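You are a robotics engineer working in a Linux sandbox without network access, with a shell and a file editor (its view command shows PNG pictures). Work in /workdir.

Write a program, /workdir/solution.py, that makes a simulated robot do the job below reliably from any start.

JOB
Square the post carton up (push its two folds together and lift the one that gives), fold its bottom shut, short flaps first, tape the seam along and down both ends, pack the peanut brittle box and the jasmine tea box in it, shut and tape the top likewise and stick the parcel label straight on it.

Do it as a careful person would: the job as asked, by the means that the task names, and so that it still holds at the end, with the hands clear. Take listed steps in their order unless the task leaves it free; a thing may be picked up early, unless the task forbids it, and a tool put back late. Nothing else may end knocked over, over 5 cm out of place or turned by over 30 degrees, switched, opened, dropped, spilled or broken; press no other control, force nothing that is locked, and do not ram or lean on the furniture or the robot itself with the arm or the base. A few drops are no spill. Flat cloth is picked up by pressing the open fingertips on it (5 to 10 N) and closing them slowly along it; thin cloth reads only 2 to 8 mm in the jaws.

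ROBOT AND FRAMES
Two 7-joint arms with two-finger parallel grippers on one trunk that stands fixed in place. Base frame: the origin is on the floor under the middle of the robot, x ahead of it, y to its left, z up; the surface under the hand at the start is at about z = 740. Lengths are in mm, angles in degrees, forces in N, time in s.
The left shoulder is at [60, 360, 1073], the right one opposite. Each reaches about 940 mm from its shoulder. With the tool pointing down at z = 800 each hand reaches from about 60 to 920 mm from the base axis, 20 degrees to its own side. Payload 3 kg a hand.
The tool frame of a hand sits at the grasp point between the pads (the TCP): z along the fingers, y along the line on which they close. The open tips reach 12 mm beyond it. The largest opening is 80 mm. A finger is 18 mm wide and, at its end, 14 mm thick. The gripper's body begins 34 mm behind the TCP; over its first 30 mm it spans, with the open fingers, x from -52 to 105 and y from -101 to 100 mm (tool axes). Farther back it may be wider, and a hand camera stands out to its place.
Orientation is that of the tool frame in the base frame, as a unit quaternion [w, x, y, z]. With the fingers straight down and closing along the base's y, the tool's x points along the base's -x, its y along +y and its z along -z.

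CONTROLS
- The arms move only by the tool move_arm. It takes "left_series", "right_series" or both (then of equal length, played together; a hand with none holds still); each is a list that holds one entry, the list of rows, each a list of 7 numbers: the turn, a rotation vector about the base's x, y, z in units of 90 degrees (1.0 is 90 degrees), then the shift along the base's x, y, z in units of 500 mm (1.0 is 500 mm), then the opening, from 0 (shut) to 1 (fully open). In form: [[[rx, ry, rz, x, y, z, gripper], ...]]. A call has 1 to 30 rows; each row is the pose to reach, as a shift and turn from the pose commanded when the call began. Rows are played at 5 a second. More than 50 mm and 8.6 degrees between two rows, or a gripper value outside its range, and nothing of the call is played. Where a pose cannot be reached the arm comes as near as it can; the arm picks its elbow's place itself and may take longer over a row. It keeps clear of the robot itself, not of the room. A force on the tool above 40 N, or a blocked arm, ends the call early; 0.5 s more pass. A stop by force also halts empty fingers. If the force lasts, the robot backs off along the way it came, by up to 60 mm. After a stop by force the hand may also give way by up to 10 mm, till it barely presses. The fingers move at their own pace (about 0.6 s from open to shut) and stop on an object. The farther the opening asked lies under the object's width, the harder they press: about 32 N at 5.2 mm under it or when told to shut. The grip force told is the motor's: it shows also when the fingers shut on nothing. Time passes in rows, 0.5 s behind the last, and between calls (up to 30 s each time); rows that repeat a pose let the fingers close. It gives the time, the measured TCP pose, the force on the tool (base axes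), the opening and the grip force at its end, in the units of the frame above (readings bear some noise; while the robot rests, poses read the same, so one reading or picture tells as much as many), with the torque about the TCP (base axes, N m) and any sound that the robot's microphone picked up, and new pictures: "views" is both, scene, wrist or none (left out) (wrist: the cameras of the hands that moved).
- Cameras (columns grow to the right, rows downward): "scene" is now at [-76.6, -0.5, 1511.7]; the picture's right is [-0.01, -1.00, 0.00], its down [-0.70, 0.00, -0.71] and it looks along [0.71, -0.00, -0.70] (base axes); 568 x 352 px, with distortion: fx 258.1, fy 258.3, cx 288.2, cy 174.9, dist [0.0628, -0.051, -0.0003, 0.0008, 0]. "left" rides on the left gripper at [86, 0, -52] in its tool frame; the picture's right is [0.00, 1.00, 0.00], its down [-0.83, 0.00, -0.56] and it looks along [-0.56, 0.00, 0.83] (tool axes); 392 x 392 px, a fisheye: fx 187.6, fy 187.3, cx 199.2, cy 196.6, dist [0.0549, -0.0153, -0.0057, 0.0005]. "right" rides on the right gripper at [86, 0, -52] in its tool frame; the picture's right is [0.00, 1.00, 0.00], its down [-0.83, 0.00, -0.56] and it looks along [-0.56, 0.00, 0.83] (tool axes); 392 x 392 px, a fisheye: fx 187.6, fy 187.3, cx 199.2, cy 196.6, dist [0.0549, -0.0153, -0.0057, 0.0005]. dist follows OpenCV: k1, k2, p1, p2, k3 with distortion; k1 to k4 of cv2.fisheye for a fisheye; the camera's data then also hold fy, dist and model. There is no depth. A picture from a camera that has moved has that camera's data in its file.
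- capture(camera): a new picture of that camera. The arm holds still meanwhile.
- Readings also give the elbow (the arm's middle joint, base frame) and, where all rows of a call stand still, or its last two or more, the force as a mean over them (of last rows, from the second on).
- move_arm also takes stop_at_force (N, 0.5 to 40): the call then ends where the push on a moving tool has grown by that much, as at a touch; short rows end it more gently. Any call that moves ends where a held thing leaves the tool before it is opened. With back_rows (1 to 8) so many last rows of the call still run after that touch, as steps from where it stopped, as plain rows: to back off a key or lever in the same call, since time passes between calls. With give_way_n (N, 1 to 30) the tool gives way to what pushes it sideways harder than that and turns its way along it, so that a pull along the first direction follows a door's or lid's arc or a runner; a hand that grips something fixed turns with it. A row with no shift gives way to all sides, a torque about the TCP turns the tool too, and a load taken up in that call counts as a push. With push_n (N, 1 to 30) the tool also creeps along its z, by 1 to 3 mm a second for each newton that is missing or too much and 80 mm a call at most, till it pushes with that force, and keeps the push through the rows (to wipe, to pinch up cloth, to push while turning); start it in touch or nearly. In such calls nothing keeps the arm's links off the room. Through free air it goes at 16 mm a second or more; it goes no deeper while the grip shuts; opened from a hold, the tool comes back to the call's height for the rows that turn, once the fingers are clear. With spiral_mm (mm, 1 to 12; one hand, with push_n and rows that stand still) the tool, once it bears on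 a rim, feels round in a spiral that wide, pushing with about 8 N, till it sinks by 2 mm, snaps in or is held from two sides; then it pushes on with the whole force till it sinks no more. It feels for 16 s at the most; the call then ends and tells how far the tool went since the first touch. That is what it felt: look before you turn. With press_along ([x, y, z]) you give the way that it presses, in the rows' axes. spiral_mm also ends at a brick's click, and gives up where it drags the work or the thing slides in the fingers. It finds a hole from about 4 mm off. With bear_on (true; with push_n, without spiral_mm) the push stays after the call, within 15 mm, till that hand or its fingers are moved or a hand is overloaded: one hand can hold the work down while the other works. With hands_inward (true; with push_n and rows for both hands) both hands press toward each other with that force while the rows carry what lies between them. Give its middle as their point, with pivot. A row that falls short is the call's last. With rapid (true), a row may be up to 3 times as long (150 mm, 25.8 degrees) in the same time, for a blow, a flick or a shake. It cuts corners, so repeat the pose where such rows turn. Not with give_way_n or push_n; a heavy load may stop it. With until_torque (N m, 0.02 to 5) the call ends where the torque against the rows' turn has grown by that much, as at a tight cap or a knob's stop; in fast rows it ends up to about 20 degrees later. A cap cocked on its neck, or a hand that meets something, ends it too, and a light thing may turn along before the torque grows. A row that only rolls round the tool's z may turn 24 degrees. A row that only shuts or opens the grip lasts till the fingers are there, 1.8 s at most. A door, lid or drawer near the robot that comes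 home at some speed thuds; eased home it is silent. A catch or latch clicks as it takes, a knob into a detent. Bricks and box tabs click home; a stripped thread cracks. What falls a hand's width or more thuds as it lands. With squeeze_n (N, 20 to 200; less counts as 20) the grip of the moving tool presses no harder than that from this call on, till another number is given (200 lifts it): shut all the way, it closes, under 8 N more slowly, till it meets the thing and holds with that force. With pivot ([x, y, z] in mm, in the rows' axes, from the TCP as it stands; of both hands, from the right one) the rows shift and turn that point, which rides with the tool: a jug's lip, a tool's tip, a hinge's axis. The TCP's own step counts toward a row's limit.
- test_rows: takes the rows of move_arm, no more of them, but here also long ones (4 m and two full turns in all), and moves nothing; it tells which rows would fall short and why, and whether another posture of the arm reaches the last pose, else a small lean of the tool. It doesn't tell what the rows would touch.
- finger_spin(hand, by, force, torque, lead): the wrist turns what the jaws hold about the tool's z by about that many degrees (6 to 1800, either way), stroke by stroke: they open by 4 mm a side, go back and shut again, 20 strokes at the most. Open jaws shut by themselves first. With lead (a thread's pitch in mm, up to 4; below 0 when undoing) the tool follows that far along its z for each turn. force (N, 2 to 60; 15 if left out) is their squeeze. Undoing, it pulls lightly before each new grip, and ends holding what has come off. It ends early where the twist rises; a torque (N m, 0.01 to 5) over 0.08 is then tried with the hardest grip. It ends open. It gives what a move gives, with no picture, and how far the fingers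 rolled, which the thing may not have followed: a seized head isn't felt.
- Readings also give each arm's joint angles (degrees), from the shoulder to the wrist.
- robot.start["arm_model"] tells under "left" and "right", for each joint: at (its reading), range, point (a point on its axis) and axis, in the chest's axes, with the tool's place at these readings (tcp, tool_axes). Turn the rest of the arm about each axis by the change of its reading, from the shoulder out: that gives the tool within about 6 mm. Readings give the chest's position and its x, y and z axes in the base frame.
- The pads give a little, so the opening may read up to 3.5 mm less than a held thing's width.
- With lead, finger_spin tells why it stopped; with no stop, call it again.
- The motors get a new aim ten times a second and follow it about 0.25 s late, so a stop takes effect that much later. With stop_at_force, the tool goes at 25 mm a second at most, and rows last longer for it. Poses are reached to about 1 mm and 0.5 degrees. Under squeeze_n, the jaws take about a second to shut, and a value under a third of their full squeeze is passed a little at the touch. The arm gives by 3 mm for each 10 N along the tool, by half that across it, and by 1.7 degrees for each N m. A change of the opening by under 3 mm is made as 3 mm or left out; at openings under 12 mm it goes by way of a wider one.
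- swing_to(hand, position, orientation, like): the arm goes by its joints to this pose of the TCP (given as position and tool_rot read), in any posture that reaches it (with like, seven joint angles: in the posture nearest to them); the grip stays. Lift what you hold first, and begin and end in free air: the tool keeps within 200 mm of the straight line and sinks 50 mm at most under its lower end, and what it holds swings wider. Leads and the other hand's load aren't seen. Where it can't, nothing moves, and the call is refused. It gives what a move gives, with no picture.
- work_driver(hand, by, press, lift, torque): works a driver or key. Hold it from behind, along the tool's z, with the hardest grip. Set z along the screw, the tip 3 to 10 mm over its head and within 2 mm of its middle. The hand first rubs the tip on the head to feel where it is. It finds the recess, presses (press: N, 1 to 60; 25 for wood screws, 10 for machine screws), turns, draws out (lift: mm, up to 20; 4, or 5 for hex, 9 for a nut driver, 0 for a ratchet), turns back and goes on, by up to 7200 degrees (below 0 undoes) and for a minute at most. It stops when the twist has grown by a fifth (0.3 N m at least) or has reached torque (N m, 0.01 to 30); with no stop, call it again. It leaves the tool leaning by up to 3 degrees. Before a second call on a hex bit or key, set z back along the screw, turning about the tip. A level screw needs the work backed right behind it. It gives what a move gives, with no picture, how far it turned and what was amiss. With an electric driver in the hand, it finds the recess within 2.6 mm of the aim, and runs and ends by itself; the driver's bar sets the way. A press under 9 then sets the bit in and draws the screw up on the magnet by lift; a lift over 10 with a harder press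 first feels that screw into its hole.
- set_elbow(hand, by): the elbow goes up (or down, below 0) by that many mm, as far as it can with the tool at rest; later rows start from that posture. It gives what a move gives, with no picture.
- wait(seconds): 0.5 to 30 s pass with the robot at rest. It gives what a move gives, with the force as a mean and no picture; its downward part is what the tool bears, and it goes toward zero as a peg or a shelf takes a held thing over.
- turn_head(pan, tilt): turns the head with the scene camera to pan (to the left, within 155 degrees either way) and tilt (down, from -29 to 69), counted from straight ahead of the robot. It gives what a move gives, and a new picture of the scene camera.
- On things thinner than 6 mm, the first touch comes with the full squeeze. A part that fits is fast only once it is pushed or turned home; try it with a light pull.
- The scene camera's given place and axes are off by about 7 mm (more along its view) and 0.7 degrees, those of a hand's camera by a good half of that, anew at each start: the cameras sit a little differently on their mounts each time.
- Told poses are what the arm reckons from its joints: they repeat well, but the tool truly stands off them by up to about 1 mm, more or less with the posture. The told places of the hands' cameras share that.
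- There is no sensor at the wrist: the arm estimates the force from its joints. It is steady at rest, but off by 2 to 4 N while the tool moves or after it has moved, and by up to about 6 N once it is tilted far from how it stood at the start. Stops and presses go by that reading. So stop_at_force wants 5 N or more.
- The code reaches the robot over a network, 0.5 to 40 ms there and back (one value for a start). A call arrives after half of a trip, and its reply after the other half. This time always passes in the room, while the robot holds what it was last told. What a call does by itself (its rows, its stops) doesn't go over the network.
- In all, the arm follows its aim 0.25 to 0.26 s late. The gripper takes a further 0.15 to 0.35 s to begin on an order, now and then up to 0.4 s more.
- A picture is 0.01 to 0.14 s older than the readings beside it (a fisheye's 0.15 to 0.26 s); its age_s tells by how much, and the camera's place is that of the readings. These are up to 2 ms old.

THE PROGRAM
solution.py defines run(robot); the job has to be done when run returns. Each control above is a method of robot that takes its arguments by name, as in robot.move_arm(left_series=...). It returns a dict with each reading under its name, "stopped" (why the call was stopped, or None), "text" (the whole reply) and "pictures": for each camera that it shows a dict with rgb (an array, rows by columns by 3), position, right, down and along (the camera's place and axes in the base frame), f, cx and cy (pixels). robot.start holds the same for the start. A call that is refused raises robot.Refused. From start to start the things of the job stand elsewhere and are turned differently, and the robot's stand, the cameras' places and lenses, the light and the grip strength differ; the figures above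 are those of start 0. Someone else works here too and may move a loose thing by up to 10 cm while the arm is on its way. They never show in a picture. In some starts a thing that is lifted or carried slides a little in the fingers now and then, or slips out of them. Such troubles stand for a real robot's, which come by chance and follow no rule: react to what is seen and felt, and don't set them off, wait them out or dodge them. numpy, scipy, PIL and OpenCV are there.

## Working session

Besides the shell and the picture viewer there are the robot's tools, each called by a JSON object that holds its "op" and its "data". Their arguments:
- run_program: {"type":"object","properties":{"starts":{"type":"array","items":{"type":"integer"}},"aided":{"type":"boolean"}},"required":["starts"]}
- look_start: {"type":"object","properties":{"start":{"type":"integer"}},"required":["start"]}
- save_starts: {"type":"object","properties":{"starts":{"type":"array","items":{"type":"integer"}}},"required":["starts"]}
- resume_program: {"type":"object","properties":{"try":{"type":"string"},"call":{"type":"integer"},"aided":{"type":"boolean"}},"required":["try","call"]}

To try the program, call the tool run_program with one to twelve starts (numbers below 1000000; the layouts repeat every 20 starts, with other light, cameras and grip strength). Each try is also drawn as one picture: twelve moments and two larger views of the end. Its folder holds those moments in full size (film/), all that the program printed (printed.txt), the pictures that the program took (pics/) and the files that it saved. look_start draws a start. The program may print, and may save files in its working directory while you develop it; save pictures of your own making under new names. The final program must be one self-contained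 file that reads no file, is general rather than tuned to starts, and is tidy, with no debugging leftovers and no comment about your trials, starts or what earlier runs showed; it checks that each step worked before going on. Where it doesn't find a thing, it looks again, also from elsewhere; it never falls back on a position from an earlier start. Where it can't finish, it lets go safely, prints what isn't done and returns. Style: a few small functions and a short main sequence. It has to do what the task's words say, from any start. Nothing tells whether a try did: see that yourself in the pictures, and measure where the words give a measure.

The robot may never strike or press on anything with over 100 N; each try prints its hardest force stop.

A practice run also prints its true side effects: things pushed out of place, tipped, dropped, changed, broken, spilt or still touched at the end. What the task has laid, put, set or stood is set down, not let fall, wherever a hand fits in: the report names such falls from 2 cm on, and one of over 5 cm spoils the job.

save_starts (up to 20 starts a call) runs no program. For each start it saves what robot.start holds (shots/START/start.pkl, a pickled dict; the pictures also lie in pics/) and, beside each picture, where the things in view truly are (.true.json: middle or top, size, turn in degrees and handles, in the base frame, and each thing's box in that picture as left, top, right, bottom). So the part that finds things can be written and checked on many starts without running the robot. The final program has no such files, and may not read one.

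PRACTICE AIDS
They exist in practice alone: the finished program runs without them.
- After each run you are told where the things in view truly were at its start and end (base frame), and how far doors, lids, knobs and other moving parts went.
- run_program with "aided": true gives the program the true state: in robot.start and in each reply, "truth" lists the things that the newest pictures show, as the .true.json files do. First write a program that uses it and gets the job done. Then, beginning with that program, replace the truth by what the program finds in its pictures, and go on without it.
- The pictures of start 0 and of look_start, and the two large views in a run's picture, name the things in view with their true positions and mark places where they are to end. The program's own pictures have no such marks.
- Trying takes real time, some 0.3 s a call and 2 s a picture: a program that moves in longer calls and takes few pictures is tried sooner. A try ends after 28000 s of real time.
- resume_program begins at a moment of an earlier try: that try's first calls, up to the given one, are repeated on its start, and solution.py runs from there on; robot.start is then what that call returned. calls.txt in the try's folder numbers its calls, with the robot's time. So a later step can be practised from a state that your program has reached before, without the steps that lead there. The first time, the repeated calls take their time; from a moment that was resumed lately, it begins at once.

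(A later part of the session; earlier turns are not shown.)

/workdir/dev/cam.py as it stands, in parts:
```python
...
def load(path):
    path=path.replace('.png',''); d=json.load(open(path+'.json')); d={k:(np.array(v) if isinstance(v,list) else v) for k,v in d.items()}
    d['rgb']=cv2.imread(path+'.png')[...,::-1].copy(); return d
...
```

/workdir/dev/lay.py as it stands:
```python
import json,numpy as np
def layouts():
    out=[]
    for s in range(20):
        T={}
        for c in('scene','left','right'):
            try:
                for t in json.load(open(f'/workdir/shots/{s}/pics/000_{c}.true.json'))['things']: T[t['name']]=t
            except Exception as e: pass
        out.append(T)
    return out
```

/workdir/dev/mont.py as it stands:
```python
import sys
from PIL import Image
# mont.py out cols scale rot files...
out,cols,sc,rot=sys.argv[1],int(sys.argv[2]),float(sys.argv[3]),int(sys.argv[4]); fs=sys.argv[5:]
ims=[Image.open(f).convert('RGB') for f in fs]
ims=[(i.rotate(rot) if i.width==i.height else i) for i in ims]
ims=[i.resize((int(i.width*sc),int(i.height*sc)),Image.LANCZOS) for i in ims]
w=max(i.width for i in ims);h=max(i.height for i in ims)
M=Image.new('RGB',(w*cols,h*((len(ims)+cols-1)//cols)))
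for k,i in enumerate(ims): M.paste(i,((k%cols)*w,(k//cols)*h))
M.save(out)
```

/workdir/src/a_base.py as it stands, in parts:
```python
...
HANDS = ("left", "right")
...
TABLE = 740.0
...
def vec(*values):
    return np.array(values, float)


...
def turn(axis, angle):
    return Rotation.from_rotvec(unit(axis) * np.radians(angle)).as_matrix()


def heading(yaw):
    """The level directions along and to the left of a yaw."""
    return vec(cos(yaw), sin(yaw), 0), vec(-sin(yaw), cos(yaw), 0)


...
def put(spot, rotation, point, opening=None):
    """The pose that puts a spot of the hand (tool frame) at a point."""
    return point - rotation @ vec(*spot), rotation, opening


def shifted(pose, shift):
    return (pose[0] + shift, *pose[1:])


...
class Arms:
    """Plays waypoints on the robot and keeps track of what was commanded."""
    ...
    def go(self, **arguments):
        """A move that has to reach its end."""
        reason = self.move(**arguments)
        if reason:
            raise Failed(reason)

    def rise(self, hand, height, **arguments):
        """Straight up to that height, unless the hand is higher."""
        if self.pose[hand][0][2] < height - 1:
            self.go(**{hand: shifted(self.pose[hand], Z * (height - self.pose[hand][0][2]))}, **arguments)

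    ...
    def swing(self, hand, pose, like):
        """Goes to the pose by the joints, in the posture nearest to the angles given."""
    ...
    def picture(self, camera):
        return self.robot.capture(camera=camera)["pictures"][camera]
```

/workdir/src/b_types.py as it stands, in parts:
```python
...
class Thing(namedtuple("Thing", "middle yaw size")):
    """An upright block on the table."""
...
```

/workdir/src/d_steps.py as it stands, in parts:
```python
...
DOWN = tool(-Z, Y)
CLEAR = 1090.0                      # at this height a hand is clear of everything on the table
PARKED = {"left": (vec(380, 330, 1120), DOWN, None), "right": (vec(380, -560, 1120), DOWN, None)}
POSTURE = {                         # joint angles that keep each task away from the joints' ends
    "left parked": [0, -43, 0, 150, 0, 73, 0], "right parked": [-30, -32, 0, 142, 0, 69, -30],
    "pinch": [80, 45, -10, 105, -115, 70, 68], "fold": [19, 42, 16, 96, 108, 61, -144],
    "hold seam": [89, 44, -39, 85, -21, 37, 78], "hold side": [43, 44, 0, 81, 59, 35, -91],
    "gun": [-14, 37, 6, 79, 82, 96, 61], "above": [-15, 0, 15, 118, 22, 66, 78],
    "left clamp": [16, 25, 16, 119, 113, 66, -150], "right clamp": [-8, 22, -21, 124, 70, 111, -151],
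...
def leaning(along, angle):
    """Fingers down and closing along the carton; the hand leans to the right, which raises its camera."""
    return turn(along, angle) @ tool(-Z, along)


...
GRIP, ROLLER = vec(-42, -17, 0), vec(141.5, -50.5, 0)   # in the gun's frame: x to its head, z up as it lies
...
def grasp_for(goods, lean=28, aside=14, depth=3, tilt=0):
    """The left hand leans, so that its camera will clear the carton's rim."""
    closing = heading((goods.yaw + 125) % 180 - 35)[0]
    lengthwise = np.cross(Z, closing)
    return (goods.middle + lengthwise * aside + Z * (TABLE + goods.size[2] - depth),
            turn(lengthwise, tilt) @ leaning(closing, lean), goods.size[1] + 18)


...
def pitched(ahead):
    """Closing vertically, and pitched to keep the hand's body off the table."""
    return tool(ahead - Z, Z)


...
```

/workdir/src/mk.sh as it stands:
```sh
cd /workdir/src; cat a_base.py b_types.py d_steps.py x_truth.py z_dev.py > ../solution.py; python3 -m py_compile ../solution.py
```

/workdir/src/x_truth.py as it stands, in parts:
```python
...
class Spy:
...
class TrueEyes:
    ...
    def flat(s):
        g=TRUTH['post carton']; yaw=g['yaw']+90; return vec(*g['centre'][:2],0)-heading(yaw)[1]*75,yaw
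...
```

View /workdir/pics/m.png

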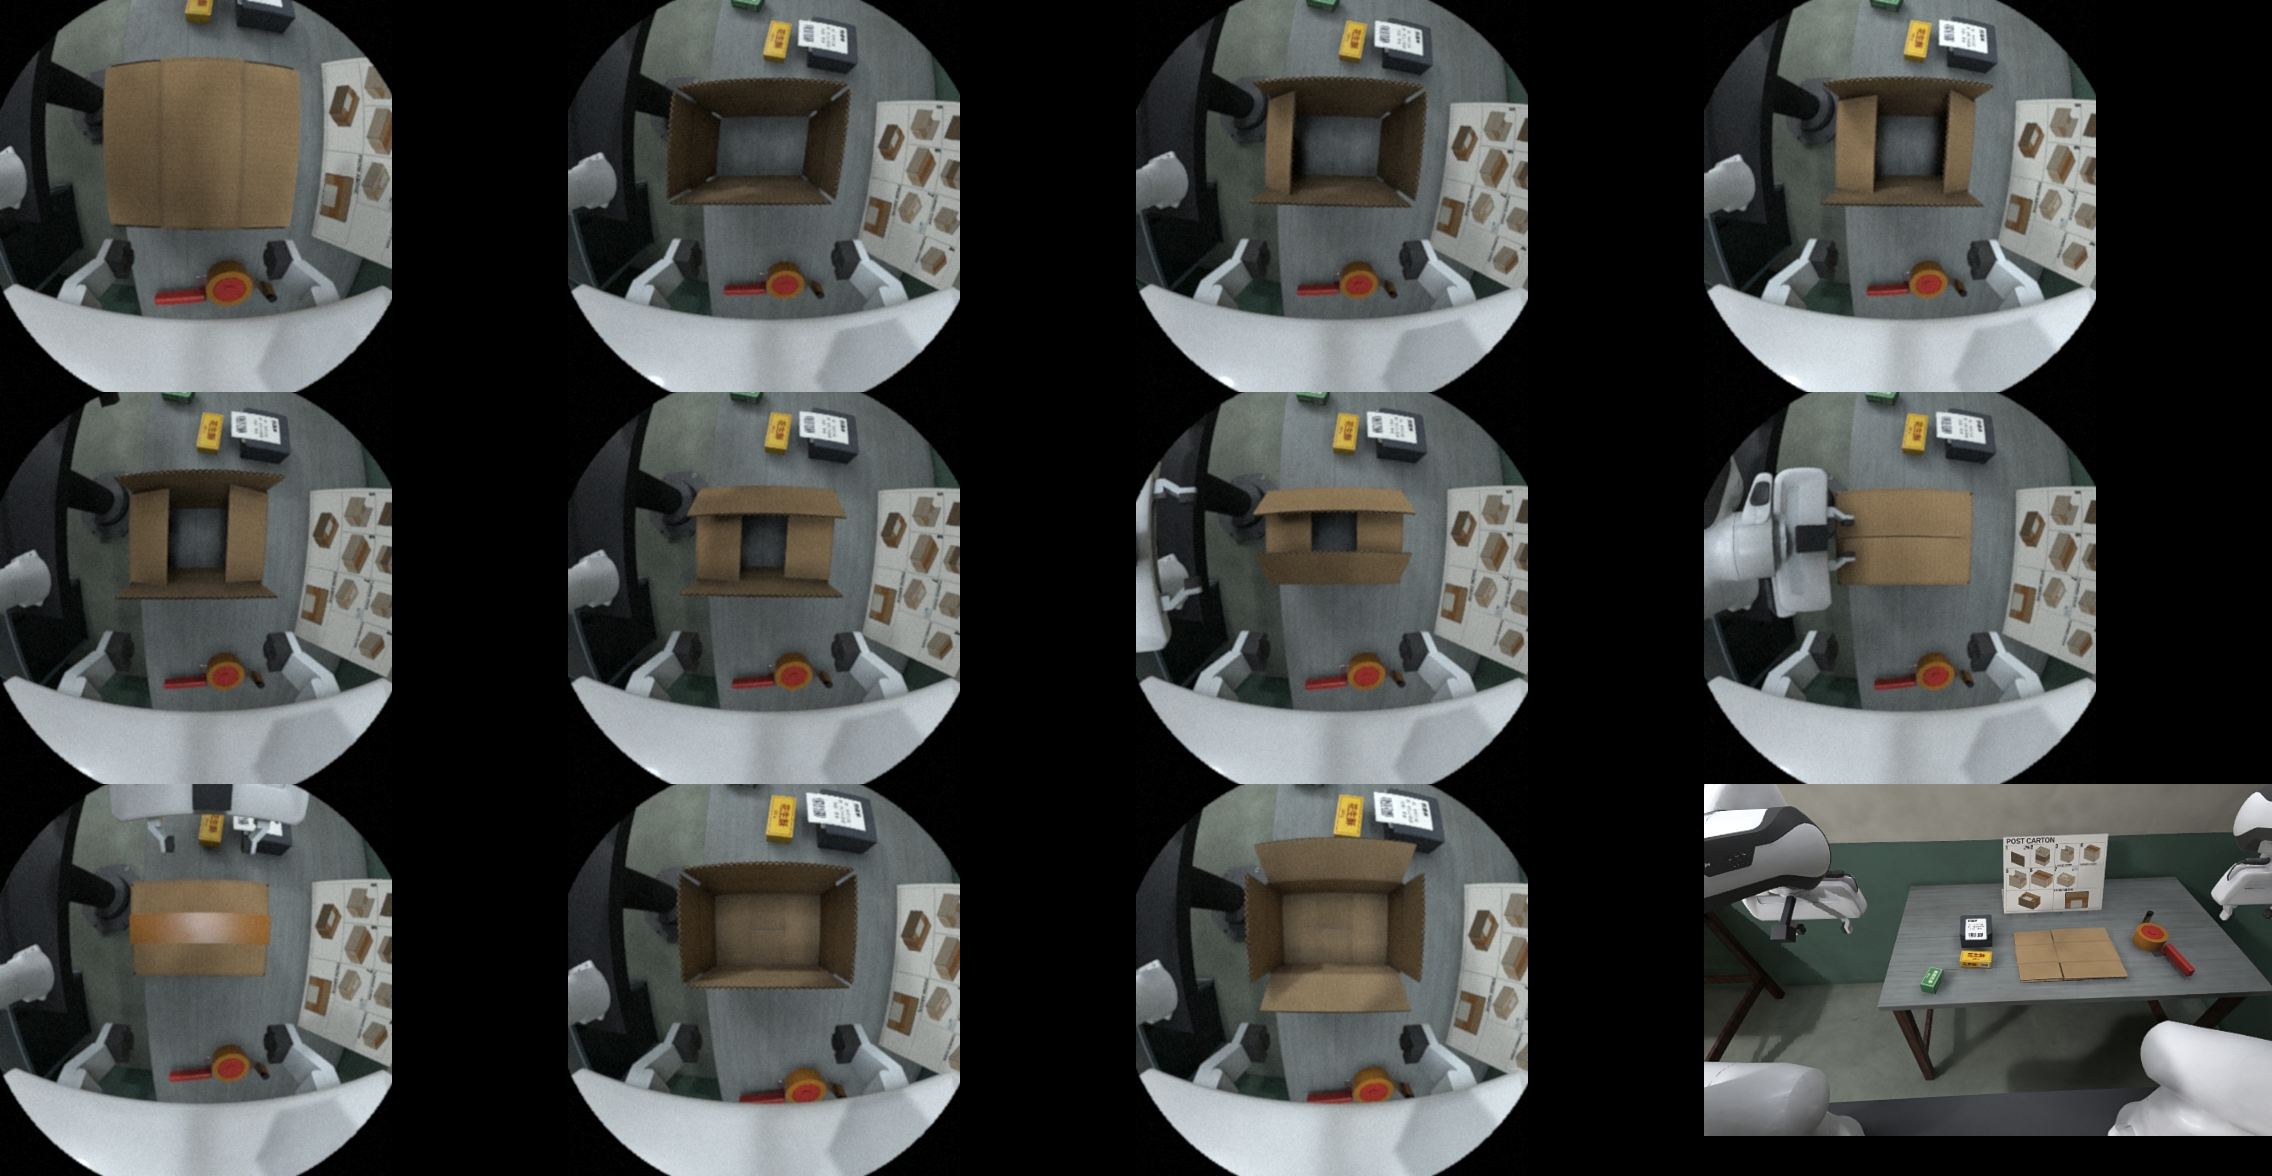

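```bash
cd /workdir; python3 dev/mont.py pics/m.png 5 0.6 0 $(for s in $(seq 0 19); do echo shots/$s/pics/000_scene.png; done); python3 - <<'E'
import sys; sys.path.insert(0,'dev')
from lay import *
import pickle
for s,T in enumerate(layouts()):
    st=pickle.load(open(f'shots/{s}/start.pkl','rb'))
    g=lambda n:(T[n]['centre'][:2],T[n]['yaw']) if n in T else None
    print(s,'L',st['left_position'],'R',st['right_position'],st['head pan, tilt'])
print(st.keys()); print(set(n for T in layouts() for n in T))
E
```

```text
0 L [517.2, 826.0, 1023.1] R [613.0, -196.2, 976.1] [-0.3, 44.7]
1 L [405.5, 62.8, 1061.1] R [469.8, -393.1, 1016.4] [-11.1, 51.0]
2 L [586.4, 179.5, 1042.0] R [530.3, -377.2, 997.3] [-5.5, 48.5]
3 L [515.9, 223.8, 982.3] R [532.6, -243.0, 1079.1] [3.9, 47.1]
4 L [631.3, 203.5, 980.5] R [607.8, -267.4, 1080.7] [4.2, 47.6]
5 L [574.7, 278.3, 1029.4] R [600.4, -253.6, 1038.4] [-2.2, 46.8]
6 L [560.2, 139.7, 1000.6] R [468.5, -322.2, 1023.1] [-4.7, 47.5]
7 L [473.4, 248.6, 1072.9] R [504.1, -147.0, 1016.6] [2.0, 45.9]
8 L [654.4, 237.1, 991.6] R [598.3, -361.4, 1053.9] [0.7, 47.1]
9 L [509.1, 246.5, 985.8] R [519.5, -227.5, 1028.7] [6.3, 51.0]
10 L [576.8, 185.1, 1067.3] R [464.8, -231.0, 990.9] [-5.5, 47.9]
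11 L [513.5, 117.6, 1057.6] R [425.3, -307.4, 1000.4] [-3.7, 45.1]
12 L [611.2, 212.7, 1050.9] R [532.1, -349.4, 1034.5] [-0.5, 44.7]
13 L [667.7, 143.2, 1033.5] R [426.1, -407.4, 1069.1] [-7.7, 46.5]
14 L [606.0, 125.7, 1067.8] R [432.1, -342.1, 1047.0] [-10.3, 49.6]
15 L [520.7, 50.2, 992.5] R [491.3, -323.3, 1070.3] [-14.8, 48.0]
16 L [587.4, 146.8, 1016.0] R [575.4, -274.2, 1031.8] [-0.4, 44.4]
17 L [478.8, 74.5, 1024.8] R [403.9, -320.3, 1013.8] [-10.5, 47.1]
18 L [536.1, 223.3, 1042.4] R [550.0, -260.4, 1002.0] [6.8, 52.5]
19 L [684.4, 142.6, 1025.7] R [451.1, -335.3, 989.1] [0.8, 46.6]
dict_keys(['stopped', 'text', 'time_s', 'left_position', 'left_tool_rot', 'left_wrist_force', 'left_moment', 'left_grip_width', 'left_gripper_force', 'left_joint angles', 'left_elbow', 'right_position', 'right_tool_rot', 'right_wrist_force', 'right_moment', 'right_grip_width', 'right_gripper_force', 'right_joint angles', 'right_elbow', 'chest position', 'chest axes', 'head pan, tilt', 'pictures', 'arm_model'])
{'post carton left wall', 'post carton back bottom flap', 'post carton left bottom flap', 'post carton back top flap', 'post carton inside', 'label feeder', 'jasmine tea box', 'parcel label', 'red tape gun', 'post carton front top flap', 'post carton front bottom flap', 'post carton back wall', 'post carton left top flap', 'leaflet', 'post carton', 'peanut brittle box'}
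```

View /workdir/pics/m.png

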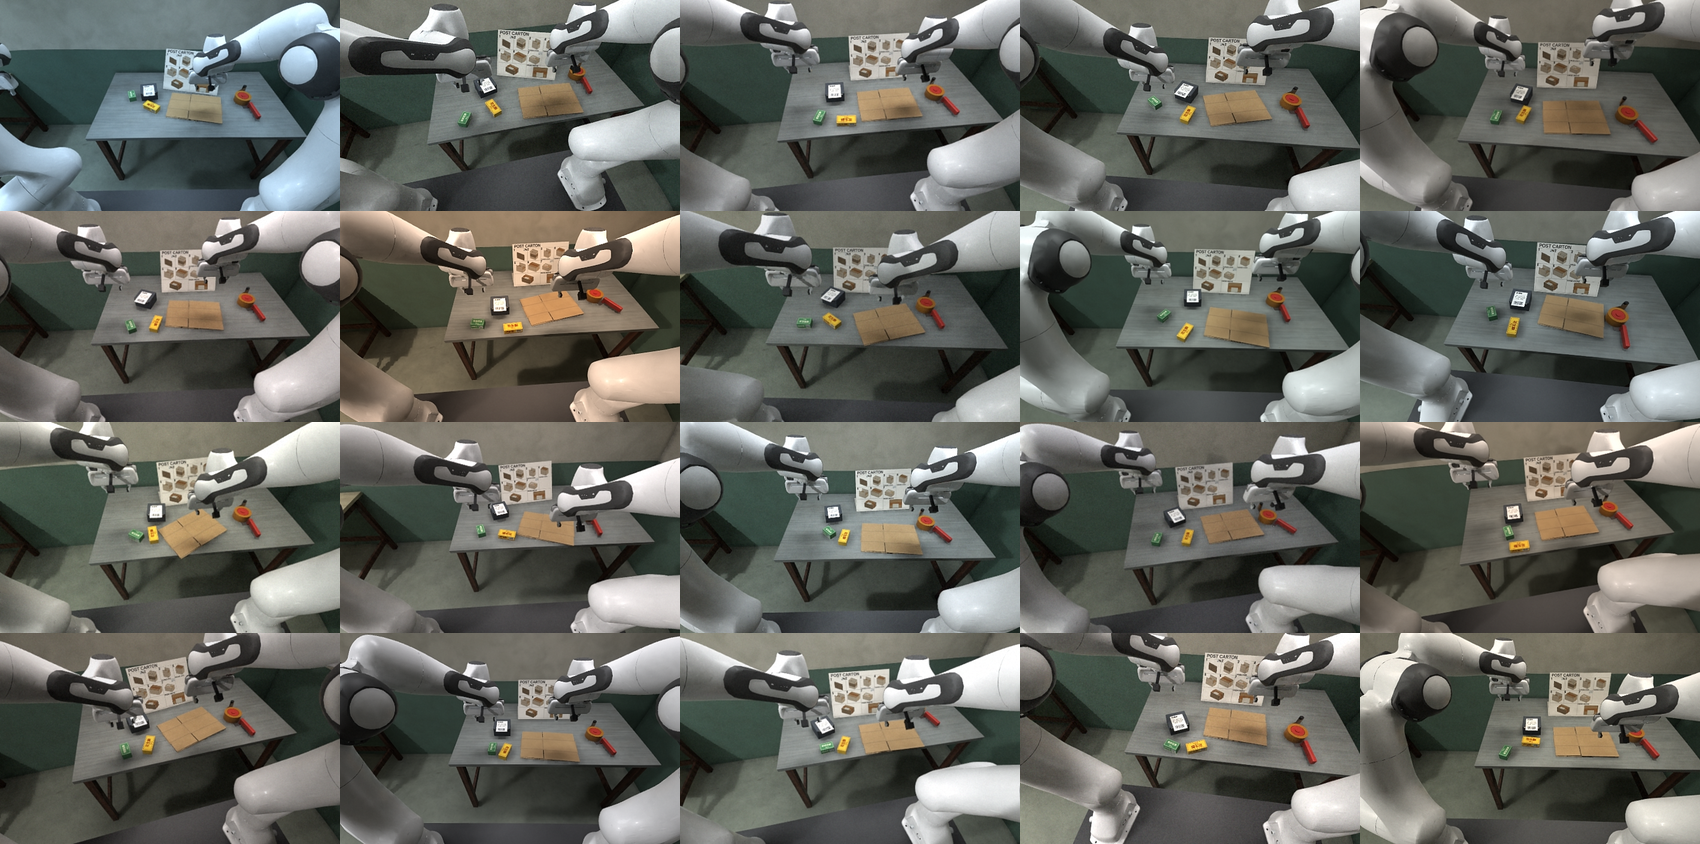

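```bash
cd /workdir; python3 - <<'E'
import sys; sys.path.insert(0,'dev')
from lay import *
for s,T in enumerate(layouts()):
    g=lambda n:('%4d %4d %4d'%(*T[n]['centre'][:2],T[n]['yaw'])) if n in T else '      -       '
    print('%2d'%s,*[g(n)+' |' for n in('post carton','leaflet','red tape gun','peanut brittle box','jasmine tea box','parcel label')])
print(layouts()[1]['leaflet'],layouts()[9]['leaflet'])
E
cat dev/kin.py; cat dev/k4.py | head -40
```

```text
 0  706  -93 -101 |  951 -163 -102 |  716 -524    5 |  680  133   58 |  794  287   18 |  789  157  -81 |
 1  507 -301  -95 |  825 -314 -109 |  641 -651   -6 |  493  -20 -157 |  443  147  -24 |  639    0  -73 |
 2  592 -225  -90 |  941 -300  -90 |  601 -636   10 |  471  -29   86 |  509  124  -20 |  667   30  -90 |
 3  612 -150  -78 |       -        |       -        |  528   64  -20 |  608  281 -131 |  679  101 -113 |
 4  548 -118  -86 |  906 -162  -88 |  538 -517   21 |  529  107  -19 |  497  265  174 |  656  145 -103 |
 5  657 -104  -98 |  991 -170  -90 |  703 -572    6 |  559   74  162 |  543  230 -156 |  752  164 -112 |
 6  653 -251  -78 |       -        |       -        |  489  -53  -86 |  535  158  -99 |  639   20  -89 |
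 7  584 -109  -74 |       -        |  705 -451    7 |  597  151 -131 |  573  309   90 |  772  175 -118 |
 8  570 -179 -102 |       -        |  729 -556   -2 |  481   61  -27 |  609  204  -36 |  742   23  -89 |
 9  569 -109 -100 |  824 -150  -92 |  499 -435   -6 |  418  150  177 |  503  292 -157 |  584  135  -94 |
10  528 -133  -62 |       -        |  613 -559    0 |  540   50    6 |  542  150   55 |  688   23  -94 |
11       -        |       -        |       -        |  585  -10   75 |  627  165 -163 |  783   34  -75 |
12  607 -178  -95 |       -        |  682 -541   23 |  595   42  167 |  639  143   43 |  785  123  -80 |
13  616 -299  -87 |       -        |  614 -665   27 |  540  -72  -21 |  554  116  -18 |  695  -13  -69 |
14  592 -275  -90 |       -        |       -        |  436  -30   89 |  548   25 -169 |  667  -20  -90 |
15  632 -264  -74 |       -        |       -        |  564  -52  -21 |  552   80    7 |  728  -18  -79 |
16  655 -164  -95 |       -        |  701 -586   10 |  580   50  161 |  602  135   -3 |  767   80  -90 |
17  568 -318  -92 |       -        |       -        |  529  -88  -25 |  524   17  -83 |  662   17  -69 |
18  620  -99  -96 |  910 -151  -91 |  529 -521    5 |  409   51  112 |  398  187 -109 |  532  170  -65 |
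19  642 -225  -90 |       -        |  651 -636   10 |  614   32  -96 |  525  179  162 |  717   30  -90 |
{'name': 'leaflet', 'centre': [825.0, -314.0, 873.0], 'size': [420.0, 193.0, 265.0], 'yaw': -109.0, 'tilt': 0, 'foot_top_z': [740.0, 1005.0], 'box': [125, 218, 304, 331]} {'name': 'leaflet', 'centre': [824.0, -150.0, 873.0], 'size': [420.0, 193.0, 265.0], 'yaw': -92.0, 'tilt': 0, 'foot_top_z': [740.0, 1005.0], 'box': [127, 212, 319, 316]}
import numpy as np, pickle
from scipy.spatial.transform import Rotation as Rot
def _rot(a,t):
    K=np.array([[0,-a[2],a[1]],[a[2],0,-a[0]],[-a[1],a[0],0]]); return np.eye(3)+np.sin(t)*K+(1-np.cos(t))*K@K
class Arm:
    def __init__(s,start,h):
        m=start['arm_model'][h]; A=np.array(start['chest axes']).T; c=np.array(start['chest position'])
        s.at=np.array(m['at']); s.lim=np.array(m['range']); s.pt=np.array(m['point'])@A.T+c; s.ax=np.array(m['axis'])@A.T
        s.ax/=np.linalg.norm(s.ax,axis=1,keepdims=True); s.tcp=A@np.array(m['tcp'])+c; s.R0=Rot.from_matrix(A@np.array(m['tool_axes']).T).as_matrix()
    def fk(s,q):
        R=np.eye(3); t=np.zeros(3); P=[];Ax=[]
        for i in range(7):
            p=R@s.pt[i]+t; a=R@s.ax[i]; P.append(p); Ax.append(a)
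            M=_rot(a,np.radians(q[i]-s.at[i])); R=M@R; t=M@(t-p)+p
        return R@s.tcp+t,R@s.R0,np.array(P),np.array(Ax)
    def ik(s,p,R,q,n=60,gain=.3):
        q=np.array(q,float); mid=s.lim.mean(1); half=(s.lim[:,1]-s.lim[:,0])/2
        for k in range(n):
            pp,RR,P,A=s.fk(q); e=np.r_[(p-pp)/300,Rot.from_matrix(R@RR.T).as_rotvec()]
            J=np.vstack([np.cross(A,pp-P).T/300,A.T])
            Jp=J.T@np.linalg.inv(J@J.T+1e-3*np.eye(6)); z=-gain*((q-mid)/half)**7*(k<n-8)
            dq=Jp@e+(np.eye(7)-Jp@J)@z; dq*=min(1,.3/(np.abs(dq).max()+1e-12))
            q=np.clip(q+np.degrees(dq),s.lim[:,0],s.lim[:,1])
        pp,RR,P,A=s.fk(q)
        return q,np.linalg.norm(p-pp)+np.degrees(Rot.from_matrix(R@RR.T).magnitude())*3
    def margin(s,q): return min((q-s.lim[:,0]).min(),(s.lim[:,1]-q).min())
def arms(st=19):
    d=pickle.load(open(f'/workdir/shots/{st}/start.pkl','rb')); return {h:Arm(d,h) for h in('left','right')}
from scipy.spatial.transform import Slerp
def follow(arm,poses,q):
    """min joint margin & max error along waypoints"""
    q,e=arm.ik(*poses[0],q); Q=[q]; m=arm.margin(q); E=e
    for (p0,R0),(p1,R1) in zip(poses,poses[1:]):
        rv=Rot.from_matrix(R1@R0.T).as_rotvec(); n=max(2,int(np.degrees(np.linalg.norm(rv))/12),int(np.linalg.norm(p1-p0)/60))
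        for t in np.linspace(0,1,n+1)[1:]:
            q,e=arm.ik(p0+(p1-p0)*t,Rot.from_rotvec(rv*t).as_matrix()@R0,q,n=16); m=min(m,arm.margin(q)); E=max(E,e)
        Q.append(q)
    return m,E,Q
def best(arm,poses,n=14,seed=0,top=1):
    rng=np.random.default_rng(seed); out=[]
    for i in range(n):
        q0=[rng.uniform(-90,90),rng.uniform(10,70),rng.uniform(-30,30),100,rng.uniform(-140,140),rng.uniform(40,120),rng.uniform(-180,90)]
        q,e=arm.ik(*poses[0],q0)
        if e>3: continue
        m,E,Q=follow(arm,poses,q)
        if E<6: out.append((m,Q))
    out.sort(key=lambda x:-x[0]); return out[:top]
import sys; sys.path.insert(0,'/workdir/dev')
exec(open('/workdir/src/a_base.py').read()); exec(open('/workdir/src/b_types.py').read()); exec(open('/workdir/src/d_steps.py').read())
from kin import *
A=arms(19)
def rep(n,h,P,k=8,top=1):
    r=best(A[h],[p[:2] for p in P],n=k,top=top)
    if not r: print('  ',n,h,'NONE')
    for m,Q in r: print('  ',n,h[0],int(m),[int(x) for x in Q[0]],[int(x) for x in Q[-1]])
if __name__=='__main__':
  for W,yaw in((vec(585,-245,0),0),(vec(560,-200,0),5),(vec(590,-180,0),-8)):
    print(W[:2],yaw); b=Carton(W,yaw,917.); ax,lt=b.along,b.across
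    for h,s in zip(HANDS,(1,-1)):
        R=tool(-lt*s,-ax*s); P=b.at(-60,s*90,-25)
        rep('tip',h,[(P+Z*100+lt*s*40,R),(P,R),(P+Z*100+ax*50,turn(lt,45)@R),(P+Z*22+ax*100,turn(lt,90)@R),(P+Z*130+ax*100+lt*s*40,turn(lt,90)@R)])
    hold=tool(turn(Z,-15)@ax,Z); p=b.at(-105,0,48)
    rep('pinch','left',[(p-ax*50,hold),(p,hold),(p+Z*130+ax*100,turn(lt,50)@hold),(b.at(111,0,-13),turn(lt,90)@hold)])
    b=b._replace(hinge=843.)
    R=turn(ax,-28)@tool(-Z,-ax); rep('pack','left',[(b.at(0,-15,z),R) for z in(150,-65)],14,2)
    for h,s in zip(HANDS,(1,-1)): rep('spread',h,[(b.at(0,s*y,z),from_side(ax,s,60)) for y,z in((60,150),(60,65),(125,35))])
```

```bash
cd /workdir; cp src/z_dev.py src/z_whole.py; cat > src/z_dev.py <<'E'
import pickle
def look_pose(point,closing,height):
    r=leaning(heading(closing)[0],20)
    return put((86,0,-52),r,point*vec(1,1,0)+Z*(TABLE+height),80)
def over(hand,pose):
    x,y,_=pose[0]; s=1 if hand=='left' else -1
    sh=np.degrees(np.arctan2(s*360-y,x-60)); c=np.degrees(np.arctan2(pose[1][1,1],pose[1][0,1]))
    return [s*sh,15,0,110,0,60,(s*(sh+c-90)+209)%360-209]
def run(robot):
    arms=Arms(Spy(robot)); out=[]
    def pic(tag,c): out.append((tag,arms.picture(c)))
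    def sw(h,P,like=None):
        try: arms.swing(h,P,like or over(h,P)); arms.go(hold=1,**{h:P}); return True
        except (Failed,robot.Refused) as e: print(h,P[0],str(e)[:80])
    for h in HANDS: arms.rise(h,CLEAR)
    for h in HANDS: sw(h,PARKED[h],POSTURE[h+' parked'])
    out.append(('scene',arms.robot.turn_head(pan=-10,tilt=47)['pictures']['scene']))
    for h in HANDS: pic('parked '+h,h)
    m,yaw=TrueEyes(arms).flat()
    for h in HANDS:
        for c in (180,90,0):
            if sw(h,look_pose(m,c,380)): pic('cal '+h,h)
        if h=='left':
            for n in 'peanut brittle box','jasmine tea box':
                g=TRUTH[n]; G=grasp_for(Thing(vec(*g['centre'][:2],0),g['yaw'],g['size']))
                if sw(h,shifted(G,Z*190)): pic(n,h)
            g=TRUTH['parcel label']; a=heading(g['yaw']+90)[0]; c=vec(*g['centre'])
            if sw(h,look_pose(c-a*40,g['yaw']+180,330)): pic('label top',h)
            arms.rise(h,1040)
            if sw(h,(c-a*100+Z*140,pitched(a),44),POSTURE['pinch label']): pic('label',h)
            arms.rise(h,CLEAR); sw(h,PARKED[h],POSTURE[h+' parked'])
        else:
            g=TRUTH['red tape gun']; G=vec(*g['centre'])+turn(Z,g['yaw'])@GRIP,turn(Z,g['yaw'])@DOWN,50
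            if sw(h,shifted(G,Z*240)): pic('gun high',h)
            arms.go(right=shifted(G,Z*110),hold=2); pic('gun low',h)
    pickle.dump((out,TRUTH),open('survey.pkl','wb'))
E
sh src/mk.sh; python3 -c "import solution"
```

```text
(no output)
```

{"op": "run_program", "data": {"starts": [1], "aided": true}}

```text
start 1: the program ran to its end; ended at 59 s after 49 calls; force stops 0; side effects: none; picture: runs/069_start1/film.png
truly, at the start (base frame, mm): post carton middle [507.0, -301.0, 742.0], turned -95.0 degrees; peanut brittle box middle [493.0, -20.0, 758.0], turned -157.0 degrees; post carton inside top [463.0, -298.0, 818.0], turned -95.0 degrees; jasmine tea box middle [443.0, 147.0, 760.0], turned -24.0 degrees; parcel label middle [639.0, 0.0, 815.0], turned -73.0 degrees; post carton back wall middle [495.0, -451.0, 751.0], turned to 178.0 degrees (shut 90.0, open 0.0); post carton back bottom flap middle [407.0, -443.0, 751.0], turned to 0.0 degrees (shut 90.0, open 0.0); post carton back top flap middle [584.0, -458.0, 751.0], turned to 0.0 degrees (shut 90.0, open 0.0); post carton front bottom flap middle [419.0, -294.0, 742.0], turned to 0.0 degrees (shut 90.0, open 0.0); post carton left wall middle [510.0, -266.0, 748.0], turned to 2.0 degrees (shut 90.0, open 0.0); post carton left bottom flap middle [426.0, -259.0, 748.0], turned to 0.0 degrees (shut 90.0, open 0.0); post carton front top flap middle [596.0, -308.0, 742.0], turned to 0.0 degrees (shut 90.0, open 0.0); post carton left top flap middle [595.0, -273.0, 748.0], turned to 0.0 degrees (shut 90.0, open 0.0); label feeder middle [664.0, 8.0, 777.0], turned -73.0 degrees; leaflet middle [825.0, -314.0, 873.0], turned -109.0 degrees; red tape gun middle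 [641.0, -651.0, 769.0], turned -6.0 degrees
truly, at the end (base frame, mm): post carton middle [507.0, -301.0, 742.0], turned -95.0 degrees; peanut brittle box middle [493.0, -20.0, 758.0], turned -157.0 degrees; post carton inside top [463.0, -298.0, 818.0], turned -95.0 degrees; jasmine tea box middle [443.0, 147.0, 760.0], turned -24.0 degrees; parcel label middle [639.0, 0.0, 815.0], turned -73.0 degrees; red tape gun middle [641.0, -651.0, 769.0], turned -6.0 degrees; post carton right top flap middle [577.0, -493.0, 744.0], turned to -0.0 degrees (shut 90.0, open 0.0); post carton back top flap middle [584.0, -458.0, 751.0], turned to 0.0 degrees (shut 90.0, open 0.0); post carton right wall middle [492.0, -486.0, 744.0], turned to 2.0 degrees (shut 90.0, open 0.0); post carton back wall middle [495.0, -451.0, 751.0], turned to 178.0 degrees (shut 90.0, open 0.0); post carton right bottom flap middle [408.0, -479.0, 744.0], turned to -0.0 degrees (shut 90.0, open 0.0); post carton back bottom flap middle [407.0, -443.0, 751.0], turned to 0.0 degrees (shut 90.0, open 0.0); post carton front top flap middle [596.0, -308.0, 742.0], turned to 0.0 degrees (shut 90.0, open 0.0); post carton left top flap middle [595.0, -273.0, 748.0], turned to 0.0 degrees (shut 90.0, open 0.0); leaflet middle [825.0, -314.0, 873.0], turned -109.0 degrees; post carton left wall middle [510.0, -266.0, 748.0], turned to 2.0 degrees (shut 90.0, open 0.0)
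truly, parts that move: post carton back wall turns from 90 (shut) to 0 (open) degrees: 178 at the start, 178 to 178 on the way, 178 at the end; post carton back bottom flap turns from 90 (shut) to 0 (open) degrees: 0 at the start, 0 to 0 on the way, 0 at the end; post carton back top flap turns from 90 (shut) to 0 (open) degrees: 0 at the start, 0 to 0 on the way, 0 at the end; post carton front bottom flap turns from 90 (shut) to 0 (open) degrees: 0 at the start, 0 to 0 on the way, 0 at the end; post carton left wall turns from 90 (shut) to 0 (open) degrees: 2 at the start, 2 to 2 on the way, 2 at the end; post carton left bottom flap turns from 90 (shut) to 0 (open) degrees: 0 at the start, 0 to 0 on the way, 0 at the end; post carton front top flap turns from 90 (shut) to 0 (open) degrees: 0 at the start, 0 to 0 on the way, 0 at the end; post carton left top flap turns from 90 (shut) to 0 (open) degrees: 0 at the start, 0 to 0 on the way, 0 at the end
left [ 563.5 -375.7 1041.7] it found no way there; nothing moved
left [ 500.5 -438.7 1041.7] it found no way there; nothing moved
```

```bash
cd /workdir; python3 - <<'E'
s=open('src/z_dev.py').read()
s=s.replace("""        for c in (180,90,0):
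            if sw(h,look_pose(m,c,380)): pic('cal '+h,h)""","""        for c in ((180,90,0) if h=='right' else (70,0)):
            if sw(h,look_pose(m if h=='right' else vec(m[0],max(m[1],-130),0),c,380)): pic('cal '+h,h)""")
open('src/z_dev.py','w').write(s)
E
sh src/mk.sh; python3 -c "import solution"
```

```text
(no output)
```

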